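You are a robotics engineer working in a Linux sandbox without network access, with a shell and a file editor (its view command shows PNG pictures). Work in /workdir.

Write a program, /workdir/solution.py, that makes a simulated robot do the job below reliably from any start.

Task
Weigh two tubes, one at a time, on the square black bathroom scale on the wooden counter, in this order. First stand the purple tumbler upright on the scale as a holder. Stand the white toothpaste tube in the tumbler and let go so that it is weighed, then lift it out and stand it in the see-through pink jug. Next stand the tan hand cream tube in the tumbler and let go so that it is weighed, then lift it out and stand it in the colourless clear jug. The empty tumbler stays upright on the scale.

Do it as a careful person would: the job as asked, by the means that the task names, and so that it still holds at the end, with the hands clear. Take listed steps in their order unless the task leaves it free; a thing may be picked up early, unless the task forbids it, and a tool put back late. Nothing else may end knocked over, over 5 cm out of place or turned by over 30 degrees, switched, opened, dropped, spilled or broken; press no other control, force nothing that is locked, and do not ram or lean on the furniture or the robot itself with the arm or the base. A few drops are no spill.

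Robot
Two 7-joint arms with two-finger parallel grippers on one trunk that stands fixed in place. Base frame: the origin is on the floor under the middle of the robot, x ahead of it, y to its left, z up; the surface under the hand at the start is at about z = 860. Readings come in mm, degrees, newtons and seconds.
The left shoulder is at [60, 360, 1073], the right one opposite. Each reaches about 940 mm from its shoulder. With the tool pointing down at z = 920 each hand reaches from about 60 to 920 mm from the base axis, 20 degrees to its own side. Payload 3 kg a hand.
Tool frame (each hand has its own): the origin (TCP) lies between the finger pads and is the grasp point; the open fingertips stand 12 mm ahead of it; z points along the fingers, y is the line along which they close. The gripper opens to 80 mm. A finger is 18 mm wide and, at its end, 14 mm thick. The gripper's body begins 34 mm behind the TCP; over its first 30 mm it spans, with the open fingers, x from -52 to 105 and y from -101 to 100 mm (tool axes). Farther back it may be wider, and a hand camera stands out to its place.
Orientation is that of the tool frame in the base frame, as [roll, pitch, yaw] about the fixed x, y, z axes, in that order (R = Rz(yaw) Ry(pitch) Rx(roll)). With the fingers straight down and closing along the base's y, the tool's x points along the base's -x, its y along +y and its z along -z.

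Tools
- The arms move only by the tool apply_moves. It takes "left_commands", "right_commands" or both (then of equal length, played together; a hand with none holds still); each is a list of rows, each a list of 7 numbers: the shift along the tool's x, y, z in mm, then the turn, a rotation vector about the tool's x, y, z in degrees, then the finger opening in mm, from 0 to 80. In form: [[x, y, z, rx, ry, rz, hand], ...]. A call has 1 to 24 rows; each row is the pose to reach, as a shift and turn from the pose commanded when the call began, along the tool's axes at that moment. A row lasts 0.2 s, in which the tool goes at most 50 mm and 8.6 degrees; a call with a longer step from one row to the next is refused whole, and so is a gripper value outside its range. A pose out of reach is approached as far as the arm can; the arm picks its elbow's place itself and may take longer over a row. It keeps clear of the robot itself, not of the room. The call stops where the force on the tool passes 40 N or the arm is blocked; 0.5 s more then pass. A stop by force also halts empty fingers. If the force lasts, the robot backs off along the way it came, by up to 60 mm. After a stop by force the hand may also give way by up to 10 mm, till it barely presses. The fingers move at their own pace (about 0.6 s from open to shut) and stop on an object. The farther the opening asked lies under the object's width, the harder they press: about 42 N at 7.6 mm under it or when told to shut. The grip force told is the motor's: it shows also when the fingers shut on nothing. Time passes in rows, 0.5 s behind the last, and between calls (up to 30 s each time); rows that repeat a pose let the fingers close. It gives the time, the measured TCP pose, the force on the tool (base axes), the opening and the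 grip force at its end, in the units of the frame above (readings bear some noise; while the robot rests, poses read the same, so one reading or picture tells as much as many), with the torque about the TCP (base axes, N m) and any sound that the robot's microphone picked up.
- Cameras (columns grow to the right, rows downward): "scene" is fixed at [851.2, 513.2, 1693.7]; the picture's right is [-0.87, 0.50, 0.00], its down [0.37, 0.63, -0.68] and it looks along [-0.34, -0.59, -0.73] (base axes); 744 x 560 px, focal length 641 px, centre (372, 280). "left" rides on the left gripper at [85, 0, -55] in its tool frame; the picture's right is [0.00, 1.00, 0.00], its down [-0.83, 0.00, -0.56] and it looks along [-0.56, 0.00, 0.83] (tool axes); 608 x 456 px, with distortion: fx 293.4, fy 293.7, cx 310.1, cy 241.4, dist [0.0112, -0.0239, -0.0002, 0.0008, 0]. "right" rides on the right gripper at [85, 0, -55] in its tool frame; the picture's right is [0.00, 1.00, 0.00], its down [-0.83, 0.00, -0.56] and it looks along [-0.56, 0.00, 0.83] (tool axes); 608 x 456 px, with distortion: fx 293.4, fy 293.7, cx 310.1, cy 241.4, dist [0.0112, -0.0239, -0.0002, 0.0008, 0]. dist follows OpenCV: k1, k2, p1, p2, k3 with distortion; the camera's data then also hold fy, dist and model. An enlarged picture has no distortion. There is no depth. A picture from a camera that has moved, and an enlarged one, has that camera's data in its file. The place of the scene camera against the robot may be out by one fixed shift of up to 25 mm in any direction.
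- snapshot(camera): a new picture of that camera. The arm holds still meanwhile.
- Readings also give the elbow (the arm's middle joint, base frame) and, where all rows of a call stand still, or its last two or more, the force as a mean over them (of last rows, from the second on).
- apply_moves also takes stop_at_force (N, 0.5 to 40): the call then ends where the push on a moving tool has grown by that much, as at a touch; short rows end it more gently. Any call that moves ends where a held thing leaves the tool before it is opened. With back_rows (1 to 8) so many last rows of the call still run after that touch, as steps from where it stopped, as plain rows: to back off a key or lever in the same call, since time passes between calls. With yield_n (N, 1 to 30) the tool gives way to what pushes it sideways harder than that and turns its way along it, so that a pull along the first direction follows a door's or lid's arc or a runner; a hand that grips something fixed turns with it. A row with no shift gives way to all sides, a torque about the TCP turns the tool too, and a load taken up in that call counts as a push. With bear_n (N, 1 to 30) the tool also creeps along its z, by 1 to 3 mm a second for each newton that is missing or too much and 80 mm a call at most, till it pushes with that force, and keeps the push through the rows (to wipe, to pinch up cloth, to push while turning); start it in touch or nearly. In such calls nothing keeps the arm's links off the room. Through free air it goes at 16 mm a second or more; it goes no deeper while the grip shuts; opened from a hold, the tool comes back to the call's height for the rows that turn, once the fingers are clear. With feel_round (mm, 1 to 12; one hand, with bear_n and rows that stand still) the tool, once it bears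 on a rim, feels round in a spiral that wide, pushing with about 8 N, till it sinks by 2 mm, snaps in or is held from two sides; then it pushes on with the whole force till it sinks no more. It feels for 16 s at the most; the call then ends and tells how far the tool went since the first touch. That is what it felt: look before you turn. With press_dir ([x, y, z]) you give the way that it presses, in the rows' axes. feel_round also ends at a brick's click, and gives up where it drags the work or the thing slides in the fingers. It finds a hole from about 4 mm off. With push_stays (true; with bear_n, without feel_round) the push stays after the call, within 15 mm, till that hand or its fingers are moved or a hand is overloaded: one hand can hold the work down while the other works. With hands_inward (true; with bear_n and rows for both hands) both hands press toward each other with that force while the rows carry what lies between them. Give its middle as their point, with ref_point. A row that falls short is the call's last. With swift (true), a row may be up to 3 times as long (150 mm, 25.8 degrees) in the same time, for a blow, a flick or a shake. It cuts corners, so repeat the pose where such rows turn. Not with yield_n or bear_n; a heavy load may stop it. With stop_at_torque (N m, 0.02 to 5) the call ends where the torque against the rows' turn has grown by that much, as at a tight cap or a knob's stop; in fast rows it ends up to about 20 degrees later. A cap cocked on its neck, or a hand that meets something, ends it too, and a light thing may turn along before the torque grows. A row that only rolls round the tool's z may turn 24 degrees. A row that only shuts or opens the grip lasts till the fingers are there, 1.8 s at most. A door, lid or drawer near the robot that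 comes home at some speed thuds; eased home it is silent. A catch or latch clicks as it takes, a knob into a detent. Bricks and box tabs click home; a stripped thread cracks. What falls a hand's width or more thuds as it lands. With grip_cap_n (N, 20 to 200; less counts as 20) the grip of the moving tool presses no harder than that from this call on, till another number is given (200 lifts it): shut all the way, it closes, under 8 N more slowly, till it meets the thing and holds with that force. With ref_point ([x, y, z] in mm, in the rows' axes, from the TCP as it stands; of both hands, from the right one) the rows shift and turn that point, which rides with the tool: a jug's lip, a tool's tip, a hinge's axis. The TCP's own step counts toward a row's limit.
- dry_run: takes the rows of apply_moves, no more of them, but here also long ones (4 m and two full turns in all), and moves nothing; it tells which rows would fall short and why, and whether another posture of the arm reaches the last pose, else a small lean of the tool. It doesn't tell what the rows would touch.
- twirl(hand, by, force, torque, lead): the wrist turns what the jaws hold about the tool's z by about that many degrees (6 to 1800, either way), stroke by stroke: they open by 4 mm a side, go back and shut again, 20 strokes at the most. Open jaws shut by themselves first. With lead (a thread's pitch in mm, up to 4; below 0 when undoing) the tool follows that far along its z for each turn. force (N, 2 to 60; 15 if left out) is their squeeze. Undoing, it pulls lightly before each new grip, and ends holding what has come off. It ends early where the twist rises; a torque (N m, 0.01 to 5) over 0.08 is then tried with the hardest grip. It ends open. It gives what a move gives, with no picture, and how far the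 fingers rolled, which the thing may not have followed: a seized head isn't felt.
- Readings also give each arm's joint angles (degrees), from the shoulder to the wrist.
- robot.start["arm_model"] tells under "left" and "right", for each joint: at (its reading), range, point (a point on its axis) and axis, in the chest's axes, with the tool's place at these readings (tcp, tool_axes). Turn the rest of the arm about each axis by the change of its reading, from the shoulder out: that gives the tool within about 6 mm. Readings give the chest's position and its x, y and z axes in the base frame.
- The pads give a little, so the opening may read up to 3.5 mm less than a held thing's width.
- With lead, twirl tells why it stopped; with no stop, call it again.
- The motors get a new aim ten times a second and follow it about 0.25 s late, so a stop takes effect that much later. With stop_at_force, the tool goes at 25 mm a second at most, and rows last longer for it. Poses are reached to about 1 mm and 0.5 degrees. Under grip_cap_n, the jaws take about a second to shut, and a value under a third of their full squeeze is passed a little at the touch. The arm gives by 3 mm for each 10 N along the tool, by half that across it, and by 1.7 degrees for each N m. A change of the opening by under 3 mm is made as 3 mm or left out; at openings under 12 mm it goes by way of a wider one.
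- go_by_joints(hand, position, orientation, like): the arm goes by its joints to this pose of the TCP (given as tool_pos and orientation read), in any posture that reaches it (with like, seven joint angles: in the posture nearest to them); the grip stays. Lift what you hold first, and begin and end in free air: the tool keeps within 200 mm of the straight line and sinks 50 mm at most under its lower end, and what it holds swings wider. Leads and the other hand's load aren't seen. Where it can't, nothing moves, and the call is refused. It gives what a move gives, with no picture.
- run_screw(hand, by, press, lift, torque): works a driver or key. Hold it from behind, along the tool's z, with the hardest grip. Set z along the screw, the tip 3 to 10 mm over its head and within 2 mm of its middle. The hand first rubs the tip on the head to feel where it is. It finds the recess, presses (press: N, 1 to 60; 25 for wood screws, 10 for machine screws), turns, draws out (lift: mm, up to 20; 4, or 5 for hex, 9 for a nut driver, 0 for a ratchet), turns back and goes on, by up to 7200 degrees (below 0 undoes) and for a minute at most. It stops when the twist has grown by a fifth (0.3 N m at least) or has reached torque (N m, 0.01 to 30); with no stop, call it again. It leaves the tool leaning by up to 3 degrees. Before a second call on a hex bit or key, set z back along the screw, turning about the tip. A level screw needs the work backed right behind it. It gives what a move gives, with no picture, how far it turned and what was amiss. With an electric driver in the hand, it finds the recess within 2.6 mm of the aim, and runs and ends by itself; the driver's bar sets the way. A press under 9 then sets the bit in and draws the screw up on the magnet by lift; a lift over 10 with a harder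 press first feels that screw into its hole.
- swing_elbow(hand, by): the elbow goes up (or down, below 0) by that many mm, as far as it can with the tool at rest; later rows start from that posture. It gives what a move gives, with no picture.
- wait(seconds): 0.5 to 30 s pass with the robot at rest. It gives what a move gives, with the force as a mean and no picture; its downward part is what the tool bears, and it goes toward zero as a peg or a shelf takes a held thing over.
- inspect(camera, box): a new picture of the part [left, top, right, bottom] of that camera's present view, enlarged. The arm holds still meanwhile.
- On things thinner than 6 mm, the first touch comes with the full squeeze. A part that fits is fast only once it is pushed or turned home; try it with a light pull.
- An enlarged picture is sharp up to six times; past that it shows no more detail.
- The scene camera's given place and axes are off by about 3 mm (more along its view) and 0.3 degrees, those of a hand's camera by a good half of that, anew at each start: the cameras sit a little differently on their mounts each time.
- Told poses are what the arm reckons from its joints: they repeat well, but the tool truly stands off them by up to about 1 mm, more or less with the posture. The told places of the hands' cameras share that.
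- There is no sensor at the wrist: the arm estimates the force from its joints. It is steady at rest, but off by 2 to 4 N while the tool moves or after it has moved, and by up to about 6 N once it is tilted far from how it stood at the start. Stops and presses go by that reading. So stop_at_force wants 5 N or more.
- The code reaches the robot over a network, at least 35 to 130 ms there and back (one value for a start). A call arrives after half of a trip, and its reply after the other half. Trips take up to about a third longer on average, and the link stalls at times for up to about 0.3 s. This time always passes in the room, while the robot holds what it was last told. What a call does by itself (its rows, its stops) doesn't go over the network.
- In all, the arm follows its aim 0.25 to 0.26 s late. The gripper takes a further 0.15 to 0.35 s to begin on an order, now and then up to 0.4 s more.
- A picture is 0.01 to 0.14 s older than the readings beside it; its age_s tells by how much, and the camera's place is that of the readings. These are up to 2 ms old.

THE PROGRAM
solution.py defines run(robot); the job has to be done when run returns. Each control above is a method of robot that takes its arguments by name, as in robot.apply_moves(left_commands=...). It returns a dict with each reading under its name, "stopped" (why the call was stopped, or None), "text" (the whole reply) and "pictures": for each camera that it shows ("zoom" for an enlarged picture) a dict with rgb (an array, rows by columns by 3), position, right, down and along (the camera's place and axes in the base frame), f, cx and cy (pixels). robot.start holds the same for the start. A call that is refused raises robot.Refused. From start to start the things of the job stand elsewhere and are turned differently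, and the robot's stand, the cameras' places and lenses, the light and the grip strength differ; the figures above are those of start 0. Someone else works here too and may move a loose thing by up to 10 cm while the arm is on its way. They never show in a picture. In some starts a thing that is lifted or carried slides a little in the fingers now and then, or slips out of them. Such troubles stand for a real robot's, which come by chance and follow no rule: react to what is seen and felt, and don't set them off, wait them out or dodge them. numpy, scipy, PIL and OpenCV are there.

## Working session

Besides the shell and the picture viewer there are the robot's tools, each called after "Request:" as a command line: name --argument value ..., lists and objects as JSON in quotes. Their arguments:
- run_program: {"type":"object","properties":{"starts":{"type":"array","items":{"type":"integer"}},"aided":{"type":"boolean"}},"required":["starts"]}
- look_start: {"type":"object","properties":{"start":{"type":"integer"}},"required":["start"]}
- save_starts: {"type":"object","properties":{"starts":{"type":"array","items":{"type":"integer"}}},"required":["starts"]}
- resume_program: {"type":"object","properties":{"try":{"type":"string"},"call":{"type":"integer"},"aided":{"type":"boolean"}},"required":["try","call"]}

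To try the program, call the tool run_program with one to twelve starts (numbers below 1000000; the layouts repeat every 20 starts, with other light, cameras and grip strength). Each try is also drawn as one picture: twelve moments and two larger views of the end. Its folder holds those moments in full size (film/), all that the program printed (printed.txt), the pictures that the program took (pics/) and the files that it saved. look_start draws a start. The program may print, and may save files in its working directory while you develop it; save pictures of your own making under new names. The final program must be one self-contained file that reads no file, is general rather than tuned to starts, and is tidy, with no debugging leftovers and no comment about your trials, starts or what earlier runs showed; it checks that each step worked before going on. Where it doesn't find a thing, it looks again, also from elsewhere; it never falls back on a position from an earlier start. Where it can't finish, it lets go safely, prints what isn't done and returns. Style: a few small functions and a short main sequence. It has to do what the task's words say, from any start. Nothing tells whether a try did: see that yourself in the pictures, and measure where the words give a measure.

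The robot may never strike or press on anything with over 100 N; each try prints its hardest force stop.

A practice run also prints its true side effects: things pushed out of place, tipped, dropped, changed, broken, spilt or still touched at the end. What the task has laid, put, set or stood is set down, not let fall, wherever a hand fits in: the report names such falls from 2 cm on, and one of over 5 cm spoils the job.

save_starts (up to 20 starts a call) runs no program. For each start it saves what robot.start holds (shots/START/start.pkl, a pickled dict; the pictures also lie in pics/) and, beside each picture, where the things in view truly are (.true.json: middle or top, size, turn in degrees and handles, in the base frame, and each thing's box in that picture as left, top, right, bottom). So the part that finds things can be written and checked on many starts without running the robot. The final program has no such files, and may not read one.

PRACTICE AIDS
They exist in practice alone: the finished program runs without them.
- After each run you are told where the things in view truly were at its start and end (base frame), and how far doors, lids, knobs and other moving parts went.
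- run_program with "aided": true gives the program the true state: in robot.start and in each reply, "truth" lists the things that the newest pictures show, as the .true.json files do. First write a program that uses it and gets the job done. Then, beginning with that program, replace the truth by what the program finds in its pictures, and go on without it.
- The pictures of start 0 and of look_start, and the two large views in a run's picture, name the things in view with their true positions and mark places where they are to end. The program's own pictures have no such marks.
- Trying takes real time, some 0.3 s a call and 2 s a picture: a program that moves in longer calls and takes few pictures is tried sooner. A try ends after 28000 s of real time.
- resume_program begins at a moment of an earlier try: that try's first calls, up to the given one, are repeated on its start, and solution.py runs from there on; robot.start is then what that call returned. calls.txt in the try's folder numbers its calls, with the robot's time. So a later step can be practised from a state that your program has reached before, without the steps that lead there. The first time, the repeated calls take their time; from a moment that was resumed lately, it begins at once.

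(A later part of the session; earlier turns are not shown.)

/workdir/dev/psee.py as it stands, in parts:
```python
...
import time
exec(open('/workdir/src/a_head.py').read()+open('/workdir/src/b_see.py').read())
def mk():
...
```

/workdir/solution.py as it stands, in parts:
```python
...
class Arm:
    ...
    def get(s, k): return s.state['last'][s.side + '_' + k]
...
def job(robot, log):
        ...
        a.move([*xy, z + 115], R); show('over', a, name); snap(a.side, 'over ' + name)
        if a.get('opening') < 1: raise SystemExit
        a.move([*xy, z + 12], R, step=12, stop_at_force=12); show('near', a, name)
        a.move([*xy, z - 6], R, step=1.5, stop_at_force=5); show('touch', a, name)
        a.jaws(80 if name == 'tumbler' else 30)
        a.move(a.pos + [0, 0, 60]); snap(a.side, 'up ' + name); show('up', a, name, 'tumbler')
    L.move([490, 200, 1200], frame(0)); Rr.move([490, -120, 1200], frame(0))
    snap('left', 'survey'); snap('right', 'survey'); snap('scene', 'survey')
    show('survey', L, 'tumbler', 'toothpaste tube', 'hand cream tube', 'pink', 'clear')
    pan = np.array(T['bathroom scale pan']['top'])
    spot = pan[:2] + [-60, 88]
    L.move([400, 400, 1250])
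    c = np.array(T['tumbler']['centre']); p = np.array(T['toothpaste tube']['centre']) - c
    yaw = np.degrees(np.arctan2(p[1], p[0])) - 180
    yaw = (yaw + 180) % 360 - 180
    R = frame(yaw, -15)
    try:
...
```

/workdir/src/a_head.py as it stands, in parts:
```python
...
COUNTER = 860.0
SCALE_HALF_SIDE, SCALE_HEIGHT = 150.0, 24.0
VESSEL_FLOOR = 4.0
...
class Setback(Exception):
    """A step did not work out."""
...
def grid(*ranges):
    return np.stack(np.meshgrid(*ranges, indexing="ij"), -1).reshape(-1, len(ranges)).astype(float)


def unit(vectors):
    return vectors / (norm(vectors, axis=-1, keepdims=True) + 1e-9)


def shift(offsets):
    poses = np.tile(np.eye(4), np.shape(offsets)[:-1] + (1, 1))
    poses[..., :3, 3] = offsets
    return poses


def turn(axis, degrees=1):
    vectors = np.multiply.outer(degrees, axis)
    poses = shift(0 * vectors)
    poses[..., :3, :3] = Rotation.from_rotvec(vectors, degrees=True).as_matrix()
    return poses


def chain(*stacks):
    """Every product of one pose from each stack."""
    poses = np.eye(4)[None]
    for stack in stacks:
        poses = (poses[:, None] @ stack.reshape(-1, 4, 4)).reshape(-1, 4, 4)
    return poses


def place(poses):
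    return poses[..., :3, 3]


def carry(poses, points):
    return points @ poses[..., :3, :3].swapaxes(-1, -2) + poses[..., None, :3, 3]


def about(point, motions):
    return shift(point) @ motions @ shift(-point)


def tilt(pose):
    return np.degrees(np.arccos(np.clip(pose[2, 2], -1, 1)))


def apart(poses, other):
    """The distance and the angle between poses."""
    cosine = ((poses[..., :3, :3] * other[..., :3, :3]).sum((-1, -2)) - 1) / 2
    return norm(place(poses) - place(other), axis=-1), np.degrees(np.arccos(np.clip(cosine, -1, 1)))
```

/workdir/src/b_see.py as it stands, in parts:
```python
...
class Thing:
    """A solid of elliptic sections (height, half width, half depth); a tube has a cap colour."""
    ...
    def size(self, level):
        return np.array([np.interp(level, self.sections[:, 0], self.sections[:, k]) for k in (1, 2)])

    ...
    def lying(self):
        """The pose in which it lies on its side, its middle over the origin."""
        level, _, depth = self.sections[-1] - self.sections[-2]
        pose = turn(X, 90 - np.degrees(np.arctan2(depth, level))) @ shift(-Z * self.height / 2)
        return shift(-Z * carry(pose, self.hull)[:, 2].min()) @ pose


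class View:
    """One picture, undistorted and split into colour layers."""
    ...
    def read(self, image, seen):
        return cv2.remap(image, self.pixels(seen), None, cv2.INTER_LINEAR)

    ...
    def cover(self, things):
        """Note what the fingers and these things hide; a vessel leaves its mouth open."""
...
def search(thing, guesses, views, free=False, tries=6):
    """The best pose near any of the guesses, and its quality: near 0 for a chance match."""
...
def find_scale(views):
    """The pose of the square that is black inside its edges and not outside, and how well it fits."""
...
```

```bash
cd /workdir && cat > src/c_arm.py <<'EOF'
# ---------------------------------------------------------------- moving

DOWN = turn(Y, 180)


def hand_boxes(opening):
    """Boxes (middle, half size) round the fingers, the gripper, its camera and the wrist."""
    side = opening / 2
    return np.array([[(0, side + 7, 0), (9, 7, 12)], [(0, -side - 7, 0), (9, 7, 12)],
                     [(0, side + 13, -24), (11, 13, 12)], [(0, -side - 13, -24), (11, 13, 12)],
                     [(0, 0, -47), (17, 101, 13)], [(0, 0, -85), (30, 101, 26)], [(-41, 0, -71), (11, 17, 22)],
                     [(93, 0, -71), (17, 20, 18)], [(55, 0, -92), (28, 12, 12)], [(0, 0, -190), (60, 60, 80)]])


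def corners(boxes):
    return boxes[:, :1] + boxes[:, 1:] * grid([-1, 1], [-1, 1], [-1, 1])


def clearance(poses, boxes, points):
    """For each pose of the boxes, how far the nearest of the points lies outside them."""
    local = carry(np.float32(inv(poses)), np.float32(points))
    return np.min([(abs(local - middle) - half).max(-1).min(-1) for middle, half in np.float32(boxes)], 0)


class Arm:
    """One arm with its gripper and camera."""

    def __init__(self, robot, side):
        self.robot, self.side = robot, side
        self.sign = 1 if side == "left" else -1
        self.shoulder = np.array([60, 360 * self.sign, 1073])
        self.opening, self.held = 80, None
        self.note(robot.start)

    def note(self, reply):
        self.pose = shift(reply[self.side + "_tool_pos"])
        self.pose[:3, :3] = Rotation.from_euler("xyz", reply[self.side + "_orientation"], degrees=True).as_matrix()
        self.gap = reply[self.side + "_opening"]

    def angles(self, poses):
        """Yaw, pitch and roll from fingers down, and how far the yaw is from the wrist's middle."""
        angles = Rotation.from_matrix((poses @ DOWN)[..., :3, :3]).as_euler("ZYX", degrees=True)
        out = place(poses) - self.shoulder
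        middle = np.degrees(np.arctan2(out[..., 1], out[..., 0])) - 45 * self.sign
        twist = (angles[..., 0] - middle + 180) % 360 - 180
        angles[..., 0] = middle + twist
        return angles, abs(twist)

    def strain(self, poses):
        """A cost that grows toward the ends of the arm's reach and of the wrist's turn."""
        along = poses[:, :3, 2]
        back = self.shoulder - place(poses) + 210 * along
        across = unit(back - along * (back * along).sum(1, keepdims=True))
        slack = np.minimum(702 - norm(back - 88 * across, axis=1), 2 * (160 - self.angles(poses)[1]))
        return np.where(slack > 0, np.maximum(60 - slack, 0) ** 2 / 150, np.inf)

    def path(self, goals, step, degrees):
        """Poses from here through the goals, the wrist turning within its range."""
        stops = [np.append(place(pose), self.angles(pose)[0]) for pose in (self.pose, *goals)]
        rows = []
        for start, end in zip(stops, stops[1:]):
            count = int(max(norm((end - start)[:3]) / step, abs(end - start)[3:].sum() / degrees)) + 1
            rows.extend(np.linspace(start, end, count + 1)[1:])
        rows = np.array(rows)
        return shift(rows[:, :3]) @ turn(Rotation.from_euler("ZYX", rows[:, 3:], degrees=True).as_rotvec(True)) @ DOWN

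    def commands(self, poses):
        steps = inv(self.pose) @ poses
        turns = Rotation.from_matrix(steps[:, :3, :3]).as_rotvec(degrees=True)
        rows = np.column_stack([place(steps), turns, [self.opening] * len(steps)])
        return {self.side + "_commands": rows.tolist()}

    def reaches(self, *goals):
        try:
            return "short" not in self.robot.dry_run(**self.commands(self.path(goals, 400, 60)))["text"]
        except self.robot.Refused:
            return False

    def send(self, poses, **options):
        reply = self.robot.apply_moves(**self.commands(poses), **options)
        self.note(reply)
        if self.held and (self.gap < 1.5 or "left the tool" in (reply["stopped"] or "")):
            name, self.held = self.held.name, None
            raise Setback(f"the {name} slipped from the fingers")
        return not reply["stopped"]

    def feel(self, *goals, step=30, **options):
        """Go through the goals; tell whether the way was free."""
        poses = self.path(goals, step, 6)
        for part in np.array_split(poses, (len(poses) + 23) // 24):
            if not self.send(part, **options):
                return False
            if np.any(np.array(apart(self.pose, part[-1])) > (12, 3)):
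                raise Setback(f"the {self.side} arm cannot reach that far")
        return True

    def move(self, *goals, **options):
        if not self.feel(*goals, **options):
            raise Setback(f"the {self.side} hand met something")

    def jaws(self, opening):
        self.opening = opening
        self.send(np.array([self.pose] * 2))

    def look(self):
        reply = self.robot.snapshot(camera=self.side)
        return View(reply["pictures"][self.side], [carry(self.pose, box) for box in corners(hand_boxes(self.gap)[:4])])

    def go_to(self, post):
        """Go, high over everything, to a post: x, y and yaw for the left arm, z and lean."""
        x, y, z, yaw, lean = post
        goal = shift([x, y * self.sign, z]) @ turn(Z, yaw * self.sign) @ turn(Y, 180 - lean)
        if apart(self.pose, goal)[0] > 5:
            self.move(shift(Z * max(1110 - self.pose[2, 3], 0)) @ self.pose, goal, step=40)


EOF
cat > src/d_job.py <<'EOF'
# ---------------------------------------------------------------- the job

PARKED = (400, 480, 1210, -35, 12)
LOOKOUTS = ((430, 140, 1170, 0, 10), (610, 60, 1220, 0, -15), (600, 340, 1200, -30, -10))
SURE, LIKELY = 0.25, 0.15
SCALE, BENCH = "scale", "counter"


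class Job:
    """What is known of the things on the counter, and the steps that move them."""

    def __init__(self, robot, things):
        self.things, self.scale = things, None
        self.arms = [Arm(robot, "left"), Arm(robot, "right")]

    def others(self, thing):
        return [t for t in self.things if t is not thing and t.pose is not None]

    def ground(self, points):
        """The height of the counter or the scale under these points."""
        local = carry(inv(self.scale), points)
        return COUNTER + SCALE_HEIGHT * (abs(local[..., :2]).max(-1) < SCALE_HALF_SIDE)

    def spots(self, holder):
        """Where a thing's foot may be set down in or on the holder."""
        if holder is SCALE:
            way = (self.arms[0].shoulder - place(self.scale)) * (1, 1, 0)
            return place(self.scale)[None] + unit(way) * np.clip(norm(way) - 790, 0, 118)
        if holder is BENCH:
            return grid(self.scale[0, 3] + np.arange(-70, 60, 40), self.scale[1, 3] + np.arange(220, 600, 40), [COUNTER])
        return place(holder.pose)[None] + Z * VESSEL_FLOOR

    def stands(self, thing, holder):
        off = place(thing.pose) - self.spots(holder)[0]
        width, lean = (25, 10) if holder is SCALE else (holder.radius - 10, 20)
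        return norm(off[:2]) < width and abs(off[2]) < 15 and tilt(thing.pose) < lean

    def guesses(self, thing):
        """Families of poses in which the thing may rest, each with whether it may be tilted."""
        spots = grid(range(400, 900, 9), range(-560, 480, 9), [0])
        spots[:, 2] = self.ground(spots)
        spins = turn(Z, range(0, 180, 30) if thing.cap else 0)
        yield chain(shift(spots), spins), False
        for vessel in self.others(thing):
            if thing.cap and not vessel.cap:
                slants = [shift([-lean * 0.7, 0, 5 + lean * 0.25]) @ turn(Y, lean) for lean in range(0, 45, 7)]
                yield chain(vessel.pose, turn(Z, range(0, 360, 15)), np.array(slants), spins), True
        yield chain(shift(spots), turn(Z, range(0, 360, 15)), thing.lying()), True

    def find(self, thing, views):
        """Search the whole counter for the thing; tell whether it was found."""
        for view in views:
            view.cover(self.others(thing))
        best = LIKELY
        for guesses, free in self.guesses(thing):
            pose, quality = search(thing, guesses, views, free)
            if quality > best:
                thing.pose, best = pose, quality
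            if best > SURE:
                break
        return best > LIKELY

    def survey(self, needed):
        """Find the scale and the things, from further lookouts until the needed ones are seen."""
        views, missing = [], self.things
        for arm in self.arms:
            arm.go_to(PARKED)
            views.append(arm.look())
        for lookout in LOOKOUTS:
            for arm in self.arms:
                arm.go_to(lookout)
                views.append(arm.look())
                arm.go_to(PARKED)
            if self.scale is None:
                scale, quality = find_scale(views)
                if quality < 0.7:
                    continue
                self.scale = scale
            missing = [thing for thing in missing if not self.find(thing, views)]
            if not set(missing) & set(needed):
                return
        raise Setback("I cannot see the " + (SCALE if self.scale is None else missing[0].name))

    def track(self, thing, views, span=110, free=False):
        """Find the thing again near where it was; tell whether it was found."""
        for view in views:
            view.cover(self.others(thing))
        steps = np.arange(-(span // 6), span // 6 + 1) * 6
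        spins = turn(Z, range(-90, 90, 30) if thing.cap and not free and tilt(thing.pose) < 30 else 0)
        guesses = chain(shift(grid(steps, steps, [0])), about(place(thing.pose), spins), thing.pose)
        pose, quality = search(thing, guesses, views, free, tries=3)
        if quality > LIKELY:
            thing.pose = pose
        return quality > LIKELY

    def look(self):
        return [arm.look() for arm in self.arms]

    def cost(self, arm, tools, opening, thing):
        """How awkward these tool poses are to come down to; infinite where they cannot be had."""
        boxes = hand_boxes(opening)
        cost = arm.strain(tools) + arm.strain(shift(130 * Z) @ tools)
        tips = carry(tools, corners(boxes).reshape(-1, 3))
        behind = tips[..., 0] > self.scale[0, 3] + SCALE_HALF_SIDE + 50
        cost[(tips[..., 2] < self.ground(tips) + 1 + 300 * behind).any(1)] = np.inf
        for other in self.others(thing):
            near = np.isfinite(cost)
            room = np.min([clearance(shift(Z * up) @ tools[near], boxes, other.points()) for up in (0, 30, 60)], 0)
            cost[near] += np.where(room > 0, np.maximum(30 - room, 0) ** 2 / 20, np.inf)
        return cost

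    def grasps(self, thing):
        """Tool poses that grip the thing, what each costs, and the opening to come with."""
        if tilt(thing.pose) < 55:
            depth = 11 if not thing.cap else np.clip(thing.height - 118, 6, 14)
            spins = turn(Z, range(0, 360, 180 if thing.cap else 15))
            tools = chain(thing.pose, shift(Z * (thing.height - depth)), spins, turn(Y, 180 - np.arange(-24, 33, 8)))
            return tools, 15 * (1 - (inv(thing.pose) @ tools)[:, 2, 2] ** 2), 34 if thing.cap else 80
        heading = np.degrees(np.arctan2(thing.pose[1, 2], thing.pose[0, 2]))
        tools, costs = [], []
        for share, skew, lean, side in grid([0.4, 0.55, 0.7, 0.86], range(-30, 31, 15), [22, 30, 38, 46], [0, 180]):
            middle = place(thing.pose @ shift(Z * share * thing.height))
            middle[2] = max(middle[2] + 2, self.ground(middle[None])[0] + 17)
            if thing.size(share * thing.height)[1] > 6.5:
                tools.append(shift(middle) @ turn(Z, heading + skew) @ turn(Y, 180 + lean) @ turn(Z, side))
                costs.append(abs(skew) + 20 * share + (46 - lean) / 4)
        return np.array(tools), np.array(costs), 80

    def placings(self, arm, thing, grip, holder):
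        """Tool poses that stand the thing, held in this grip, at the holder: the best first, with costs."""
        spots = self.spots(holder)
        if holder is BENCH:
            taken = np.vstack([other.points() for other in self.others(thing)])
            spots = spots[norm(spots[:, None, :2] - taken[:, :2], axis=-1).min(1) > 55]
        now = thing.pose @ grip
        spin = np.degrees(np.arctan2(thing.pose[1, 0], thing.pose[0, 0]))
        tools = chain(shift(spots), turn(Z, spin + np.arange(0, 360, 30 if holder is BENCH else 10)), grip)
        distance, angle = apart(tools, now)
        costs = self.cost(arm, tools, arm_release(thing, grip), thing) + distance / 50 + angle / 15
        return [(costs[i], tools[i]) for i in costs.argsort()[:3] if np.isfinite(costs[i])]

    def plan(self, thing, holder):
        """The arm, grip and opening by which the thing can be taken to the holder, or None."""
        tools, extra, opening = self.grasps(thing)
        options = []
        for arm in self.arms:
            costs = self.cost(arm, tools, opening, thing) + extra
            costs[clearance(tools, hand_boxes(opening), thing.points()) < 0] = np.inf
            for i in costs.argsort()[:12]:
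                if np.isfinite(costs[i]):
                    grip = inv(thing.pose) @ tools[i]
                    options += [(costs[i] + cost, arm, tools[i], goal)
                                for cost, goal in self.placings(arm, thing, grip, holder)]
        for _, arm, tool, goal in sorted(options, key=lambda option: option[0])[:30]:
            if arm.reaches(shift(100 * Z) @ tool, tool, shift(100 * Z) @ goal, goal):
                return arm, inv(thing.pose) @ tool, opening
        return None

    def travel(self, arm, goal):
        """Go up, over and down to the goal: clear of everything, and not over things if holding one."""
        if np.all(np.array(apart(arm.pose, goal)) < (20, 10)):
            return arm.move(goal, step=15)
        points = np.vstack([other.points() for other in self.others(arm.held)])
        start, end = place(arm.pose), place(goal)
        vias = (start + end) / 2 + np.outer(np.arange(-120, 121, 20), unit(np.cross(end - start, Z)))
        ways = np.concatenate([np.linspace(start, vias, 8), np.linspace(vias, end, 8)])[..., :2]
        costs = norm(vias - start, axis=1) + norm(vias - end, axis=1)
        for other in self.others(arm.held) if arm.held else ():
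            room = norm(ways - other.pose[:2, 3], axis=-1) - other.radius
            costs += np.maximum(80 - room, 0).sum(0) * (room[[0, -1]].min() > 0)
        costs += 3 * np.maximum(self.scale[0, 3] - 70 - vias[:, 0], 0) * bool(arm.held)
        halfway = arm.path([goal], 400, 10)
        via = shift(vias[costs.argmin()]) @ shift(-place(halfway[len(halfway) // 2])) @ halfway[len(halfway) // 2]
        for level in max(start[2], end[2]) + np.arange(0, 250, 12):
            stops = [shift(Z * (level - pose[2, 3])) @ pose for pose in (arm.pose, via, goal)]
            poses = arm.path(stops, 25, 10)
            poses = poses[poses[:, 2, 3] > level - 1]
            room = clearance(poses, hand_boxes(arm.gap), points).min()
            if arm.held:
                loads = poses @ inv(arm.pose) @ arm.held.pose
                half = (arm.held.radius, arm.held.radius, arm.held.height / 2)
                lowest = carry(loads, arm.held.hull)[..., 2].min() - COUNTER - SCALE_HEIGHT
                room = min(room, lowest, clearance(loads, [[half * Z, half]], points).min())
            if room > 15:
                break
        arm.move(*stops, goal, step=22 if arm.held else 40)

    def pick(self, arm, thing, grip, opening):
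        """Come down on the thing, looking at it on the way, and grip it."""
        self.arms[arm is self.arms[0]].go_to(PARKED)
        arm.jaws(opening)
        for height in (60, 26, 26, 26):
            before, tool = thing.pose, thing.pose @ grip
            self.travel(arm, shift(Z * (thing.points()[:, 2].max() + height - tool[2, 3])) @ tool)
            if not self.track(thing, self.look()):
                raise Setback(f"the {thing.name} is no longer where it was")
            distance, angle = apart(before @ grip, thing.pose @ grip)
            if distance > 20 or angle > 25:
                raise Setback(f"the {thing.name} has moved")
            if height < 60 and distance < 4:
                break
        arm.move(thing.pose @ grip, step=6, stop_at_force=8)
        arm.jaws(0)
        width = 2 * thing.size(grip[2, 3])[int(abs(grip[1, 1]) > 0.7)]
        if not max(0.5 * width, 1.5) < arm.gap < width + 14:
            arm.jaws(opening)
            raise Setback(f"the fingers missed the {thing.name}")
        arm.held, arm.grip = thing, inv(thing.pose) @ arm.pose

    def put(self, arm, holder):
        """Carry the held thing over the holder, aim by sight, lower it until it bears and let go."""
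        thing = arm.held
        rise = 40 if holder in (SCALE, BENCH) else holder.height + 20
        for _ in range(8):
            thing.pose = arm.pose @ inv(arm.grip)
            choices = self.placings(arm, thing, arm.grip, holder)
            if not choices:
                break
            goal = choices[0][1]
            hover = shift(Z * rise) @ goal
            if apart(arm.pose, hover)[0] < 5 and arm.aimed and self.lower(arm, goal):
                return self.let_go(arm)
            self.travel(arm, hover)
            thing.pose, views = arm.pose @ inv(arm.grip), self.look()
            self.track(thing, views, span=0, free=True)
            arm.grip = inv(thing.pose) @ arm.pose
            arm.aimed = True
            if holder not in (SCALE, BENCH) and not self.track(holder, views):
                break
        raise Setback(f"the {thing.name} could not be set down")

    def lower(self, arm, goal):
        """Go down till the held thing bears; tell whether that was at the expected height."""
        arm.move(shift(Z * (arm.pose[2, 3] - goal[2, 3])) @ goal)
        if arm.feel(shift(14 * Z) @ goal, step=6, stop_at_force=8):
            arm.feel(shift(-10 * Z) @ goal, step=1.5, stop_at_force=5)
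        return arm.pose[2, 3] - goal[2, 3] < 18

    def let_go(self, arm):
        thing, arm.held = arm.held, None
        thing.pose = arm.pose @ inv(arm.grip)
        arm.jaws(arm_release(thing, arm.grip))
        arm.move(shift(Z * (thing.points()[:, 2].max() + 60 - arm.pose[2, 3])) @ arm.pose, step=15)


def arm_release(thing, grip):
    return 26 if thing.cap and grip[2, 3] > thing.height - 20 else 80
EOF
```

```text
(no output)
```

```bash
cd /workdir && cat > src/d_job.py <<'EOF'
# ---------------------------------------------------------------- the job

PARKED = (400, 480, 1210, -35, 12)
LOOKOUTS = ((430, 140, 1170, 0, 10), (610, 60, 1220, 0, -15), (600, 340, 1200, -30, -10))
SURE, LIKELY = 0.25, 0.15
SCALE, BENCH = "scale", "counter"


def opening_for(thing, grip):
    """How far to open the fingers round a thing: only a little at a tube's flat end."""
    return 26 if thing.cap and grip[2, 3] > thing.height - 20 else 80


class Job:
    """What is known of the things on the counter, and the steps that move them."""

    def __init__(self, robot, things):
        self.things, self.scale = things, None
        self.arms = [Arm(robot, "left"), Arm(robot, "right")]

    def others(self, thing):
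        return [t for t in self.things if t is not thing and t.pose is not None]

    def ground(self, points):
        """The height of the counter or the scale under these points."""
        local = carry(inv(self.scale), points)
        return COUNTER + SCALE_HEIGHT * (abs(local[..., :2]).max(-1) < SCALE_HALF_SIDE)

    def spots(self, holder):
        """Where a thing's foot may be set down in or on the holder."""
        if holder is SCALE:
            way = (self.arms[0].shoulder - place(self.scale)) * (1, 1, 0)
            return place(self.scale)[None] + unit(way) * np.clip(norm(way) - 790, 0, 118)
        if holder is BENCH:
            return place(self.scale) + grid(range(-70, 60, 40), range(220, 600, 40), [-SCALE_HEIGHT])
        return place(holder.pose)[None] + Z * VESSEL_FLOOR

    def stands(self, thing, holder):
        off = place(thing.pose) - self.spots(holder)[0]
        width, lean = (30, 10) if holder is SCALE else (holder.radius - 10, 20)
        return norm(off[:2]) < width and abs(off[2]) < 15 and tilt(thing.pose) < lean

    def guesses(self, thing):
        """Families of poses in which the thing may rest, each with whether it may be tilted."""
        spots = grid(range(400, 900, 9), range(-560, 480, 9), [0])
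        spots[:, 2] = self.ground(spots)
        spins = turn(Z, range(0, 180, 30) if thing.cap else 0)
        vessels = np.array([t.pose for t in self.others(thing) if thing.cap and not t.cap])
        floors = chain(vessels, shift(grid(range(-27, 28, 9), range(-27, 28, 9), [VESSEL_FLOOR])))
        yield chain(np.concatenate([shift(spots), floors]), spins), False
        if len(vessels):
            slants = np.array([shift([-lean * 0.7, 0, 5 + lean * 0.25]) @ turn(Y, lean) for lean in range(7, 45, 7)])
            yield chain(vessels, turn(Z, range(0, 360, 15)), slants, spins), True
        yield chain(shift(spots), turn(Z, range(0, 360, 15)), thing.lying()), True

    def find(self, thing, views):
        """Search the whole counter for the thing; tell whether it was found."""
        for view in views:
            view.cover(self.others(thing))
        best = LIKELY
        for guesses, free in self.guesses(thing):
            pose, quality = search(thing, guesses, views, free)
            if quality > best:
                thing.pose, best = pose, quality
            if best > SURE:
                break
        return best > LIKELY

    def survey(self, needed):
        """Find the scale and the things, from further lookouts until the needed ones are seen."""
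        views, missing = [], self.things
        for arm in self.arms:
            arm.go_to(PARKED)
            arm.jaws(80)
        views = self.look()
        for lookout in LOOKOUTS:
            for arm in self.arms:
                arm.go_to(lookout)
                views.append(arm.look())
                arm.go_to(PARKED)
            if self.scale is None:
                scale, quality = find_scale(views)
                if quality < 0.7:
                    continue
                self.scale = scale
            missing = [thing for thing in missing if not self.find(thing, views)]
            if not set(missing) & set(needed):
                return
        raise Setback("I cannot see the " + (SCALE if self.scale is None else missing[0].name))

    def track(self, thing, views, span=108, free=False):
        """Find the thing again near where it was; tell whether it was found."""
        for view in views:
            view.cover(self.others(thing))
        steps = range(-span, span + 1, 6)
        spins = turn(Z, range(-90, 90, 30) if thing.cap and not free and tilt(thing.pose) < 30 else 0)
        guesses = chain(shift(grid(steps, steps, [0])), about(place(thing.pose), spins), thing.pose)
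        pose, quality = search(thing, guesses, views, free, tries=3)
        if quality > LIKELY:
            thing.pose = pose
        return quality > LIKELY

    def look(self):
        return [arm.look() for arm in self.arms]

    def cost(self, arm, tools, opening, thing):
        """How awkward these tool poses are to come down to; infinite where they cannot be had."""
        boxes = hand_boxes(opening)
        cost = arm.strain(tools) + arm.strain(lift(130) @ tools)
        tips = carry(tools, corners(boxes).reshape(-1, 3))
        behind = tips[..., 0] > self.scale[0, 3] + SCALE_HALF_SIDE + 50
        cost[(tips[..., 2] < self.ground(tips) + 1 + 300 * behind).any(1)] = np.inf
        for other in self.others(thing):
            open_ = np.isfinite(cost)
            room = np.min([clearance(lift(up) @ tools[open_], boxes, other.points()) for up in (0, 30, 60)], 0)
            cost[open_] += np.where(room > 0, np.maximum(30 - room, 0) ** 2 / 20, np.inf)
        return cost

    def grasps(self, thing):
        """Tool poses that grip the thing, the grips they give once shut, and what each costs."""
        if tilt(thing.pose) < 55:
            depth = np.clip(thing.height - 119, 6, 14) if thing.cap else 11
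            spins = turn(Z, range(0, 360, 180 if thing.cap else 15))
            grips = chain(lift(thing.height - depth), spins, turn(Y, 180 - np.arange(-24, 33, 8)))
            return thing.pose @ grips, grips, 15 * (1 - grips[:, 2, 2] ** 2)
        heading = np.degrees(np.arctan2(thing.pose[1, 2], thing.pose[0, 2]))
        found = []
        for share, skew, lean, side in grid([0.4, 0.55, 0.7, 0.86], range(-30, 31, 15), [22, 30, 38, 46], [0, 180]):
            middle = place(thing.pose @ lift(share * thing.height))
            middle[2] = max(middle[2] + 2, self.ground(middle[None])[0] + 17)
            tool = shift(middle) @ turn(Z, heading) @ turn(Y, 180 + lean) @ turn(Z, side)
            if thing.size(share * thing.height)[1] > 6.5:
                found.append((about(middle, turn(Z, skew)) @ tool, inv(thing.pose) @ tool,
                              abs(skew) + 20 * share + (46 - lean) / 4))
        return map(np.array, zip(*found))

    def placings(self, arm, thing, grip, holder):
        """Costs and tool poses that stand the thing, held in this grip, at the holder: the best few."""
        spots = self.spots(holder)
        if holder is BENCH:
            taken = np.vstack([other.points() for other in self.others(thing)])
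            spots = spots[norm(spots[:, None, :2] - taken[:, :2], axis=-1).min(1) > 55]
        spin = np.degrees(np.arctan2(thing.pose[1, 0], thing.pose[0, 0]))
        tools = chain(shift(spots), turn(Z, spin + np.arange(0, 360, 30 if holder is BENCH else 10)), grip)
        distance, angle = apart(tools, thing.pose @ grip)
        costs = self.cost(arm, tools, opening_for(thing, grip), thing) + distance / 50 + angle / 15
        return [(costs[i], tools[i]) for i in costs.argsort()[:3] if np.isfinite(costs[i])]

    def plan(self, thing, holder):
        """The arm, its pose on the thing and its grip by which to take the thing to the holder, or None."""
        tools, grips, extra = self.grasps(thing)
        opening = opening_for(thing, grips[0])
        extra[clearance(tools, hand_boxes(opening), thing.points()) < 0] = np.inf
        options = []
        for arm in self.arms:
            costs = self.cost(arm, tools, opening, thing) + extra
            options += [(costs[i] + cost, arm, i, goal) for i in costs.argsort()[:16] if np.isfinite(costs[i])
                        for cost, goal in self.placings(arm, thing, grips[i], holder)]
        for _, arm, i, goal in sorted(options, key=lambda option: option[0])[:30]:
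            self.arms[arm is self.arms[0]].go_to(PARKED)
            if arm.reaches(lift(100) @ tools[i], tools[i], lift(100) @ goal, goal):
                return arm, inv(thing.pose) @ tools[i], grips[i]
        return None

    def travel(self, arm, goal):
        """Go up, over and down to the goal: clear of everything, and not over other things with a load."""
        if norm((goal - arm.pose)[:2, 3]) < 20 and apart(arm.pose, goal)[1] < 10:
            return arm.move(goal, step=15)
        way = np.array([arm.pose, *arm.path([goal], 20 if arm.held else 35, 5.5)])
        if arm.held:
            sideways = unit(np.cross(place(goal - arm.pose), Z))
            bow = np.outer(np.sin(np.linspace(0, np.pi, len(way))), sideways)
            way = min((shift(bow * size) @ way for size in range(-100, 101, 20)), key=lambda w: self.risk(arm, w))
        points = np.vstack([other.points() for other in self.others(arm.held)])
        for level in max(arm.pose[2, 3], goal[2, 3]) + np.arange(0, 250, 12):
            way[:, 2, 3] = level
            room = clearance(way, hand_boxes(arm.gap), points).min()
            if arm.held:
                loads = way @ inv(arm.grip)
                half = (arm.held.radius, arm.held.radius, arm.held.height / 2)
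                lowest = carry(loads, arm.held.hull)[..., 2].min() - COUNTER - SCALE_HEIGHT
                room = min(room, lowest, clearance(loads, [[half * Z, half]], points).min())
            if room > 15:
                break
        return arm.move(*way, goal, step=25 if arm.held else 40)

    def risk(self, arm, way):
        """A cost for the length of a way and for carrying a load near other things or the counter's edge."""
        track = place(way)[:, :2]
        cost = norm(np.diff(track, axis=0), axis=1).sum()
        cost += np.maximum(self.scale[0, 3] - 70 - track[:, 0], 0).sum()
        for other in self.others(arm.held):
            room = norm(track - other.pose[:2, 3], axis=1) - other.radius
            cost += np.maximum(70 - room, 0).sum() * (room[[0, -1]].min() > 0)
        return cost

    def pick(self, thing, arm, approach, grip):
        """Come down on the thing, looking at it on the way, and grip it."""
        arm.jaws(opening_for(thing, grip))
        for height in (60, 26, 26, 26):
            tool = thing.pose @ approach
            self.travel(arm, lift(thing.points()[:, 2].max() + height - tool[2, 3]) @ tool)
            seen = self.track(thing, self.look())
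            distance, angle = apart(tool, thing.pose @ approach)
            if not seen or distance > 20 or angle > 25:
                raise Setback(f"the {thing.name} is not where it was")
            if height < 60 and distance < 4:
                break
        arm.move(thing.pose @ approach, step=6, stop_at_force=8)
        arm.jaws(0)
        width = 2 * thing.size(grip[2, 3])[int(abs(grip[1, 1]) > 0.7)]
        if not max(0.5 * width, 1.5) < arm.gap < width + 14:
            arm.jaws(opening_for(thing, grip))
            raise Setback(f"the fingers missed the {thing.name}")
        arm.held, arm.grip = thing, grip

    def aim(self, arm, holder):
        """The tool pose that stands the held thing at the holder."""
        arm.held.pose = arm.pose @ inv(arm.grip)
        for _, goal in self.placings(arm, arm.held, arm.grip, holder):
            if arm.reaches(lift(100) @ goal, goal):
                return goal
        raise Setback(f"there is no room to set the {arm.held.name} down")

    def put(self, arm, holder):
        """Carry the held thing over the holder, aim by sight, lower it until it bears and let go."""
        thing, vessel = arm.held, isinstance(holder, Thing)
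        rise = lift(holder.height + 20 if vessel else 40)
        goal = self.aim(arm, holder)
        for _ in range(6):
            self.travel(arm, rise @ goal)
            thing.pose, views = arm.pose @ inv(arm.grip), self.look()
            self.track(thing, views, span=0, free=True)
            arm.grip = inv(thing.pose) @ arm.pose
            if vessel and not self.track(holder, views):
                raise Setback(f"the {holder.name} is not where it was")
            goal = self.aim(arm, holder)
            if norm((goal @ inv(arm.grip) - thing.pose)[:2, 3]) < 6:
                arm.move(rise @ goal)
                if arm.lower(goal):
                    return arm.let_go()
        raise Setback(f"the {thing.name} would not go down")

    def withdraw(self):
        """Set down what is held on a free part of the counter, and park both hands."""
        for arm in sorted(self.arms, key=lambda arm: not arm.held):
            if arm.held:
                self.put(arm, BENCH)
            arm.go_to(PARKED)

    def transfer(self, thing, holder):
        """Take the thing to the holder, or first to the counter if it must be gripped anew."""
        for goal in (holder, BENCH):
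            plan = self.plan(thing, goal)
            if plan:
                self.pick(thing, *plan)
                self.put(plan[0], goal)
                if not self.track(thing, self.look(), span=12) or goal is holder and not self.stands(thing, holder):
                    raise Setback(f"the {thing.name} did not stay where it was put")
                return goal is holder
        raise Setback(f"there is no way to grip the {thing.name}")

    def stand(self, thing, holder):
        """Stand the thing in or on the holder, looking round afresh after each setback."""
        tumbler, lost = self.things[0], self.scale is None
        for _ in range(8):
            try:
                if lost:
                    self.withdraw()
                    self.survey({thing, holder, tumbler})
                    lost = False
                if holder is tumbler and not self.stands(tumbler, SCALE):
                    self.transfer(tumbler, SCALE)
                elif self.transfer(thing, holder):
                    return
            except Setback as setback:
                print(f"Looking again: {setback}.")
                lost = True
        raise Setback(f"the {thing.name} does not stand in or on the {getattr(holder, 'name', holder)}")


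def run(robot):
    tumbler = Thing("tumbler", [(0, 23, 23), (8, 26, 26), (104, 30, 30)], "purple")
    toothpaste = Thing("toothpaste", [(0, 17.5, 17.5), (18, 17.5, 17.5), (20, 18.5, 18.5), (150, 27, 0.7)],
                       "white", "teal")
    cream = Thing("hand cream", [(0, 17, 17), (18, 17, 17), (20, 19, 19), (125, 27, 0.7)], "tan", "brown")
    pink = Thing("pink jug", [(0, 47, 47), (114, 63.5, 63.5)], "pink")
    clear = Thing("clear jug", [(0, 39, 39), (113, 53.5, 53.5)], "clear")
    job = Job(robot, [tumbler, pink, clear, toothpaste, cream])
    try:
        job.survey(job.things)
        job.stand(tumbler, SCALE)
        for tube, jug in ((toothpaste, pink), (cream, clear)):
            job.stand(tube, tumbler)
            robot.wait(seconds=3)
            job.stand(tube, jug)
        job.survey({tumbler})
        for thing, holder in ((tumbler, SCALE), (toothpaste, pink), (cream, clear)):
            if not job.stands(thing, holder):
                job.stand(thing, holder)
        job.withdraw()
        print("Done.")
    except Setback as setback:
        print(f"Not done: {setback}.")
EOF
python - <<'EOF'
import re
p='/workdir/src/a_head.py';s=open(p).read()
s=s.replace('''def turn(axis, degrees=1):''','''def lift(height):
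    return shift(Z * height)


def turn(axis, degrees=1):''')
open(p,'w').write(s)
p='/workdir/src/c_arm.py';s=open(p).read()
s=s.replace("self.opening, self.held = 80, None","self.opening, self.held, self.grip = 80, None, None")
s=s.replace("shift(Z * max(1110 - self.pose[2, 3], 0)) @ self.pose","lift(max(1110 - self.pose[2, 3], 0)) @ self.pose")
s=s.replace('''    def look(self):''','''    def lower(self, goal):
        """Go down till the held thing bears; tell whether that was at about the goal's height."""
        if self.feel(lift(14) @ goal, step=6, stop_at_force=8):
            self.feel(lift(-10) @ goal, step=1.5, stop_at_force=5)
        return self.pose[2, 3] - goal[2, 3] < 18

    def let_go(self):
        thing, self.held = self.held, None
        thing.pose = self.pose @ inv(self.grip)
        thing.pose = lift(0) @ thing.pose
        self.jaws(opening_for(thing, self.grip))
        self.move(lift(thing.points()[:, 2].max() + 60 - self.pose[2, 3]) @ self.pose, step=15)

    def look(self):''')
s=s.replace("        thing.pose = lift(0) @ thing.pose\n","")
open(p,'w').write(s)
p='/workdir/src/d_job.py';s=open(p).read()
s=s.replace('''                if arm.lower(goal):
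                    return arm.let_go()''','''                if arm.lower(goal):
                    thing.pose = goal @ inv(arm.grip)
                    return arm.let_go()''')
open(p,'w').write(s)
p='/workdir/src/c_arm.py';s=open(p).read()
s=s.replace("        thing.pose = self.pose @ inv(self.grip)\n","")
open(p,'w').write(s)
EOF
cat > dev/debug.py <<'EOF'


# ======== development wrapper
import pickle as _pk, builtins as _bi, time as _time, traceback as _tb
_LOG = dict(views=[], events=[]); _T = {}; _S = dict(t=0)
_NAME = {'tumbler': 'tumbler', 'toothpaste': 'toothpaste tube', 'hand cream': 'hand cream tube', 'pink jug': 'pink', 'clear jug': 'clear'}
_HT = {'tumbler': 104, 'toothpaste tube': 150, 'hand cream tube': 125, 'pink': 114, 'clear': 113}
def _p(*a): _bi.print(f"{_S['t']:6.1f}", *a, file=open('out.txt', 'a'))
def print(*a): _bi.print(*a); _p('##', *a)
class _Proxy:
    def __init__(s, r): s.r = r; s.start = r.start; s.Refused = r.Refused; s.up(r.start)
    def up(s, r):
        _S['t'] = r.get('time', _S['t'])
        for t in r.get('truth') or []:
            n = t['name']
            if n == 'water mug': n = 'pink' if t['size'][1] > 115 else 'clear'
            _T[n] = t
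    def __getattr__(s, k):
        def f(**kw):
            r = getattr(s.r, k)(**kw); s.up(r)
            if r.get('stopped'): _p('   stop', r['stopped'][:70], r.get('left_tool_pos') if 'left_commands' in kw else r.get('right_tool_pos'))
            if k == 'dry_run' and 'short' in r['text']: _p('   dry', r['text'][:150])
            elif 'out of reach' in r['text']: _p('   reach', [l for l in r['text'].split('\n') if 'out of reach' in l][0][:150])
            return r
        return f
_vi = View.__init__
def _vinit(s, pic, fingers):
    _vi(s, pic, fingers); s.id = len(_LOG['views']); _LOG['views'].append((pic, fingers))
View.__init__ = _vinit
def _err(thing, pose):
    t = _T.get(_NAME[thing.name])
    if not t: return ''
    c = np.array(t['centre'], float); y = np.radians(t['yaw'])
    if 'jug' in thing.name: c[:2] -= 18.3 * np.array([np.cos(y), np.sin(y)])
    d = place(pose @ lift(thing.height / 2)) - c
    yaw = (np.degrees(np.arctan2(pose[1, 0], pose[0, 0])) - t['yaw'] + 90) % 180 - 90
    return f"err {d[0]:.1f} {d[1]:.1f} {d[2]:.1f}" + (f" yaw {yaw:.0f}" if thing.cap else '') + f" tilt {tilt(pose):.1f}/{t.get('tilt')} true {c.astype(int)}"
_search = search
def search(thing, guesses, views, free=False, tries=6):
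    t0 = _time.time(); pose, q = _search(thing, guesses, views, free, tries)
    _p(f"   see {thing.name} n{len(guesses)} v{views[0].id}+{len(views)} {'free' if free else ''} q{q:.2f}", _err(thing, pose), f"{_time.time()-t0:.0f}s")
    return pose, q
def _wrap(cls, name, show):
    f = getattr(cls, name)
    def g(s, *a, **k):
        pre = show(s, *a, **k); r = f(s, *a, **k)
        if pre: pre(r)
        return r
    setattr(cls, name, g)
def _ev(kind):
    def show(s, thing, views, **k):
        _LOG['events'].append(dict(kind=kind, name=thing.name, poses={t.name: t.pose for t in s.things}, views=[v.id for v in views], k=k, truth=dict(_T), scale=s.scale,
                                   held={a.side: (a.held.name, a.pose, a.grip) for a in s.arms if a.held}))
    return show
_wrap(Job, 'track', _ev('track')); _wrap(Job, 'find', _ev('find'))
_wrap(Job, 'plan', lambda s, t, h: lambda r: _p('plan', t.name, '->', getattr(h, 'name', h), r and (r[0].side, place(t.pose @ r[1]).round(), r[0].angles(t.pose @ r[1])[0].round())))
_wrap(Job, 'aim', lambda s, a, h: lambda r: _p('aim', a.held.name, '->', getattr(h, 'name', h), place(r).round(), a.angles(r)[0].round(), 'gap', a.gap))
_wrap(Arm, 'lower', lambda s, g: lambda r: _p('lower', r, f"{s.pose[2,3]-g[2,3]:.1f}", 'gap', s.gap, _T.get(_NAME[s.held.name], {}).get('foot_top_z')))
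_wrap(Job, 'pick', lambda s, t, a, *r: lambda r: _p('picked', t.name, 'gap', a.gap, _err(t, a.pose @ inv(a.grip))))
_run = run
def run(robot):
    try: _run(_Proxy(robot))
    except Exception: _p(_tb.format_exc()); raise
    finally: _pk.dump(_LOG, open('log.pkl', 'wb'))
EOF
cat > build.sh <<'EOF'
#!/bin/bash
cd /workdir; cat src/[a-d]_*.py "$@" > solution.py; python -c "import ast;ast.parse(open('solution.py').read())" && wc -l solution.py
EOF
chmod +x build.sh; ./build.sh dev/debug.py; python -m pyflakes solution.py 2>/dev/null | head
```

```text
760 solution.py
```

Request:
run_program --starts '[0,11]' --aided true

```text
start 0: the program ran to its end; ended at 828 s after 335 calls; force stops 0; side effects: none; picture: runs/007_start0/film.png
truly, at the start (base frame, mm): tumbler middle [481.0, -139.0, 912.0], turned 87.0 degrees; bathroom scale pan top [572.0, -350.0, 884.0], turned 90.0 degrees; toothpaste tube middle [541.0, 99.0, 935.0], turned 109.0 degrees; water mug middle [700.0, -72.0, 917.0], turned 90.0 degrees; hand cream tube middle [512.0, 193.0, 922.0], turned 163.0 degrees; water mug middle [697.0, 202.0, 917.0], turned 89.0 degrees; dehumidifier switch middle [892.0, -315.0, 1128.0], turned to -0.0 degrees (shut 0.0, open 24.0); bathroom scale middle [590.0, -350.0, 872.0], turned 90.0 degrees; polishing pad middle [795.0, -300.0, 875.0]; label printer print button middle [600.0, 388.0, 901.0], slid to -0.0 (shut 0.0, open 2.0); label printer switch middle [600.0, 435.0, 903.0], turned to 0.0 degrees (shut 0.0, open 24.0); open beeswax tin middle [780.0, -430.0, 871.0], turned -90.0 degrees; label printer tape lid middle [676.0, 410.0, 905.0], turned to -0.0 degrees (shut 0.0, open 100.0); dehumidifier middle [970.0, -250.0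, 1012.0], turned -90.0 degrees; shoe dryer timer middle [850.0, -40.0, 958.0], turned to 0.0 degrees (shut 0.0, open 180.0); label printer middle [640.0, 410.0, 880.0], turned -90.0 degrees
truly, at the end (base frame, mm): tumbler middle [537.0, -273.0, 936.0], turned 87.0 degrees; bathroom scale pan top [572.0, -350.0, 884.0], turned 90.0 degrees; toothpaste tube middle [699.0, -89.0, 939.0], turned 140.0 degrees; water mug middle [700.0, -72.0, 917.0], turned 90.0 degrees; hand cream tube middle [534.0, -272.0, 951.0], turned 176.0 degrees; water mug middle [697.0, 202.0, 917.0], turned 89.0 degrees; bathroom scale middle [590.0, -350.0, 872.0], turned 90.0 degrees; polishing pad middle [795.0, -300.0, 875.0]; open beeswax tin middle [780.0, -430.0, 871.0], turned -90.0 degrees; dehumidifier switch middle [892.0, -315.0, 1128.0], turned to -0.0 degrees (shut 0.0, open 24.0); label printer switch middle [600.0, 435.0, 903.0], turned to 0.0 degrees (shut 0.0, open 24.0); label printer print button middle [600.0, 388.0, 901.0], slid to -0.0 (shut 0.0, open 2.0); carbon monoxide alarm test button middle [610.0, 622.0, 891.0], slid to -0.0 (shut 0.0, open 2.0); shoe dryer timer middle [850.0, -40.0, 958.0], turned to 0.0 degrees (shut 0.0, open 180.0); label printer middle [640.0, 410.0, 880.0], turned -90.0 degrees; label printer tape lid middle [676.0, 410.0, 905.0], turned to -0.0 degrees (shut 0.0, open 100.0)
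truly, parts that move: dehumidifier switch turns from 0 (shut) to 24 (open) degrees: -0 at the start, -0 to -0 on the way, -0 at the end; label printer print button slides from 0 (shut) to 2 (open) mm: -0 at the start, -0 to -0 on the way, -0 at the end; label printer switch turns from 0 (shut) to 24 (open) degrees: 0 at the start, 0 to 0 on the way, 0 at the end; label printer tape lid turns from 0 (shut) to 100 (open) degrees: -0 at the start, -0 to -0 on the way, -0 at the end; shoe dryer timer turns from 0 (shut) to 180 (open) degrees: 0 at the start, 0 to 0 on the way, 0 at the end; carbon monoxide alarm test button slides from 0 (shut) to 2 (open) mm: -0 at the start, -0 to -0 on the way, -0 at the end; carbon monoxide alarm battery lid turns from 0 (shut) to 120 (open) degrees: -0 at the start, -0 to -0 on the way, -0 at the end; labels drawer slides from 0 (shut) to 465 (open) mm: 0 at the start, 0 to 0 on the way, 0 at the end
Looking again: the toothpaste did not stay where it was put.
Looking again: the toothpaste is not where it was.
Looking again: the toothpaste is not where it was.
Looking again: the toothpaste is not where it was.
Looking again: there is no room to set the hand cream down.
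Looking again: the hand cream did not stay where it was put.
Looking again: the hand cream is not where it was.
Looking again: the hand cream is not where it was.
Looking again: the hand cream is not where it was.
Looking again: the hand cream is not where it was.
Looking again: the hand cream is not where it was.
Looking again: the hand cream is not where it was.
Not done: the hand cream does not stand in or on the tumbler.

start 11: the program ran to its end; ended at 626 s after 269 calls; force stops 0; side effects: none; picture: runs/007_start11/film.png
truly, at the start (base frame, mm): tumbler middle [501.0, 64.0, 912.0], turned -149.0 degrees; bathroom scale pan top [572.0, -250.0, 884.0], turned 90.0 degrees; toothpaste tube middle [498.0, 153.0, 935.0], turned -17.0 degrees; water mug middle [663.0, 22.0, 917.0], turned -86.0 degrees; hand cream tube middle [488.0, 298.0, 922.0], turned 178.0 degrees; water mug middle [615.0, 267.0, 917.0], turned 105.0 degrees; label printer print button middle [600.0, 488.0, 901.0], slid to -0.0 (shut 0.0, open 2.0); dehumidifier switch middle [892.0, -215.0, 1128.0], turned to -0.0 degrees (shut 0.0, open 24.0); label printer switch middle [600.0, 535.0, 903.0], turned to 0.0 degrees (shut 0.0, open 24.0); bathroom scale middle [590.0, -250.0, 872.0], turned 90.0 degrees; label printer tape lid middle [676.0, 510.0, 905.0], turned to -0.0 degrees (shut 0.0, open 100.0); label printer middle [640.0, 510.0, 880.0], turned -90.0 degrees
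truly, at the end (base frame, mm): tumbler middle [581.0, -235.0, 936.0], turned -146.0 degrees; bathroom scale pan top [572.0, -250.0, 884.0], turned 90.0 degrees; toothpaste tube middle [643.0, 75.0, 937.0], turned 54.0 degrees; water mug middle [661.0, 46.0, 917.0], turned -107.0 degrees; hand cream tube middle [582.0, -239.0, 951.0], turned 139.0 degrees; water mug middle [615.0, 267.0, 917.0], turned 105.0 degrees; label printer print button middle [600.0, 488.0, 901.0], slid to -0.0 (shut 0.0, open 2.0); label printer switch middle [600.0, 535.0, 903.0], turned to 0.0 degrees (shut 0.0, open 24.0); label printer middle [640.0, 510.0, 880.0], turned -90.0 degrees; label printer tape lid middle [676.0, 510.0, 905.0], turned to -0.0 degrees (shut 0.0, open 100.0)
truly, parts that move: label printer print button slides from 0 (shut) to 2 (open) mm: -0 at the start, -0 to -0 on the way, -0 at the end; dehumidifier switch turns from 0 (shut) to 24 (open) degrees: -0 at the start, -0 to -0 on the way, -0 at the end; label printer switch turns from 0 (shut) to 24 (open) degrees: 0 at the start, 0 to 0 on the way, 0 at the end; label printer tape lid turns from 0 (shut) to 100 (open) degrees: -0 at the start, -0 to -0 on the way, -0 at the end; shoe dryer timer turns from 0 (shut) to 180 (open) degrees: 0 at the start, 0 to 0 on the way, 0 at the end; labels drawer slides from 0 (shut) to 465 (open) mm: 0 at the start, 0 to 0 on the way, 0 at the end; kettle switch turns from 0 (shut) to 14 (open) degrees: 0 at the start, 0 to 0 on the way, 0 at the end; carbon monoxide alarm test button slides from 0 (shut) to 2 (open) mm: -0 at the start, -0 to -0 on the way, -0 at the end
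Looking again: the tumbler is not where it was.
Looking again: the toothpaste is not where it was.
Looking again: the hand cream did not stay where it was put.
Looking again: the hand cream is not where it was.
Looking again: the hand cream is not where it was.
Looking again: the hand cream is not where it was.
Looking again: the fingers missed the hand cream.
Looking again: the hand cream is not where it was.
Looking again: the hand cream is not where it was.
Looking again: there is no way to grip the hand cream.
Not done: the hand cream does not stand in or on the tumbler.
```

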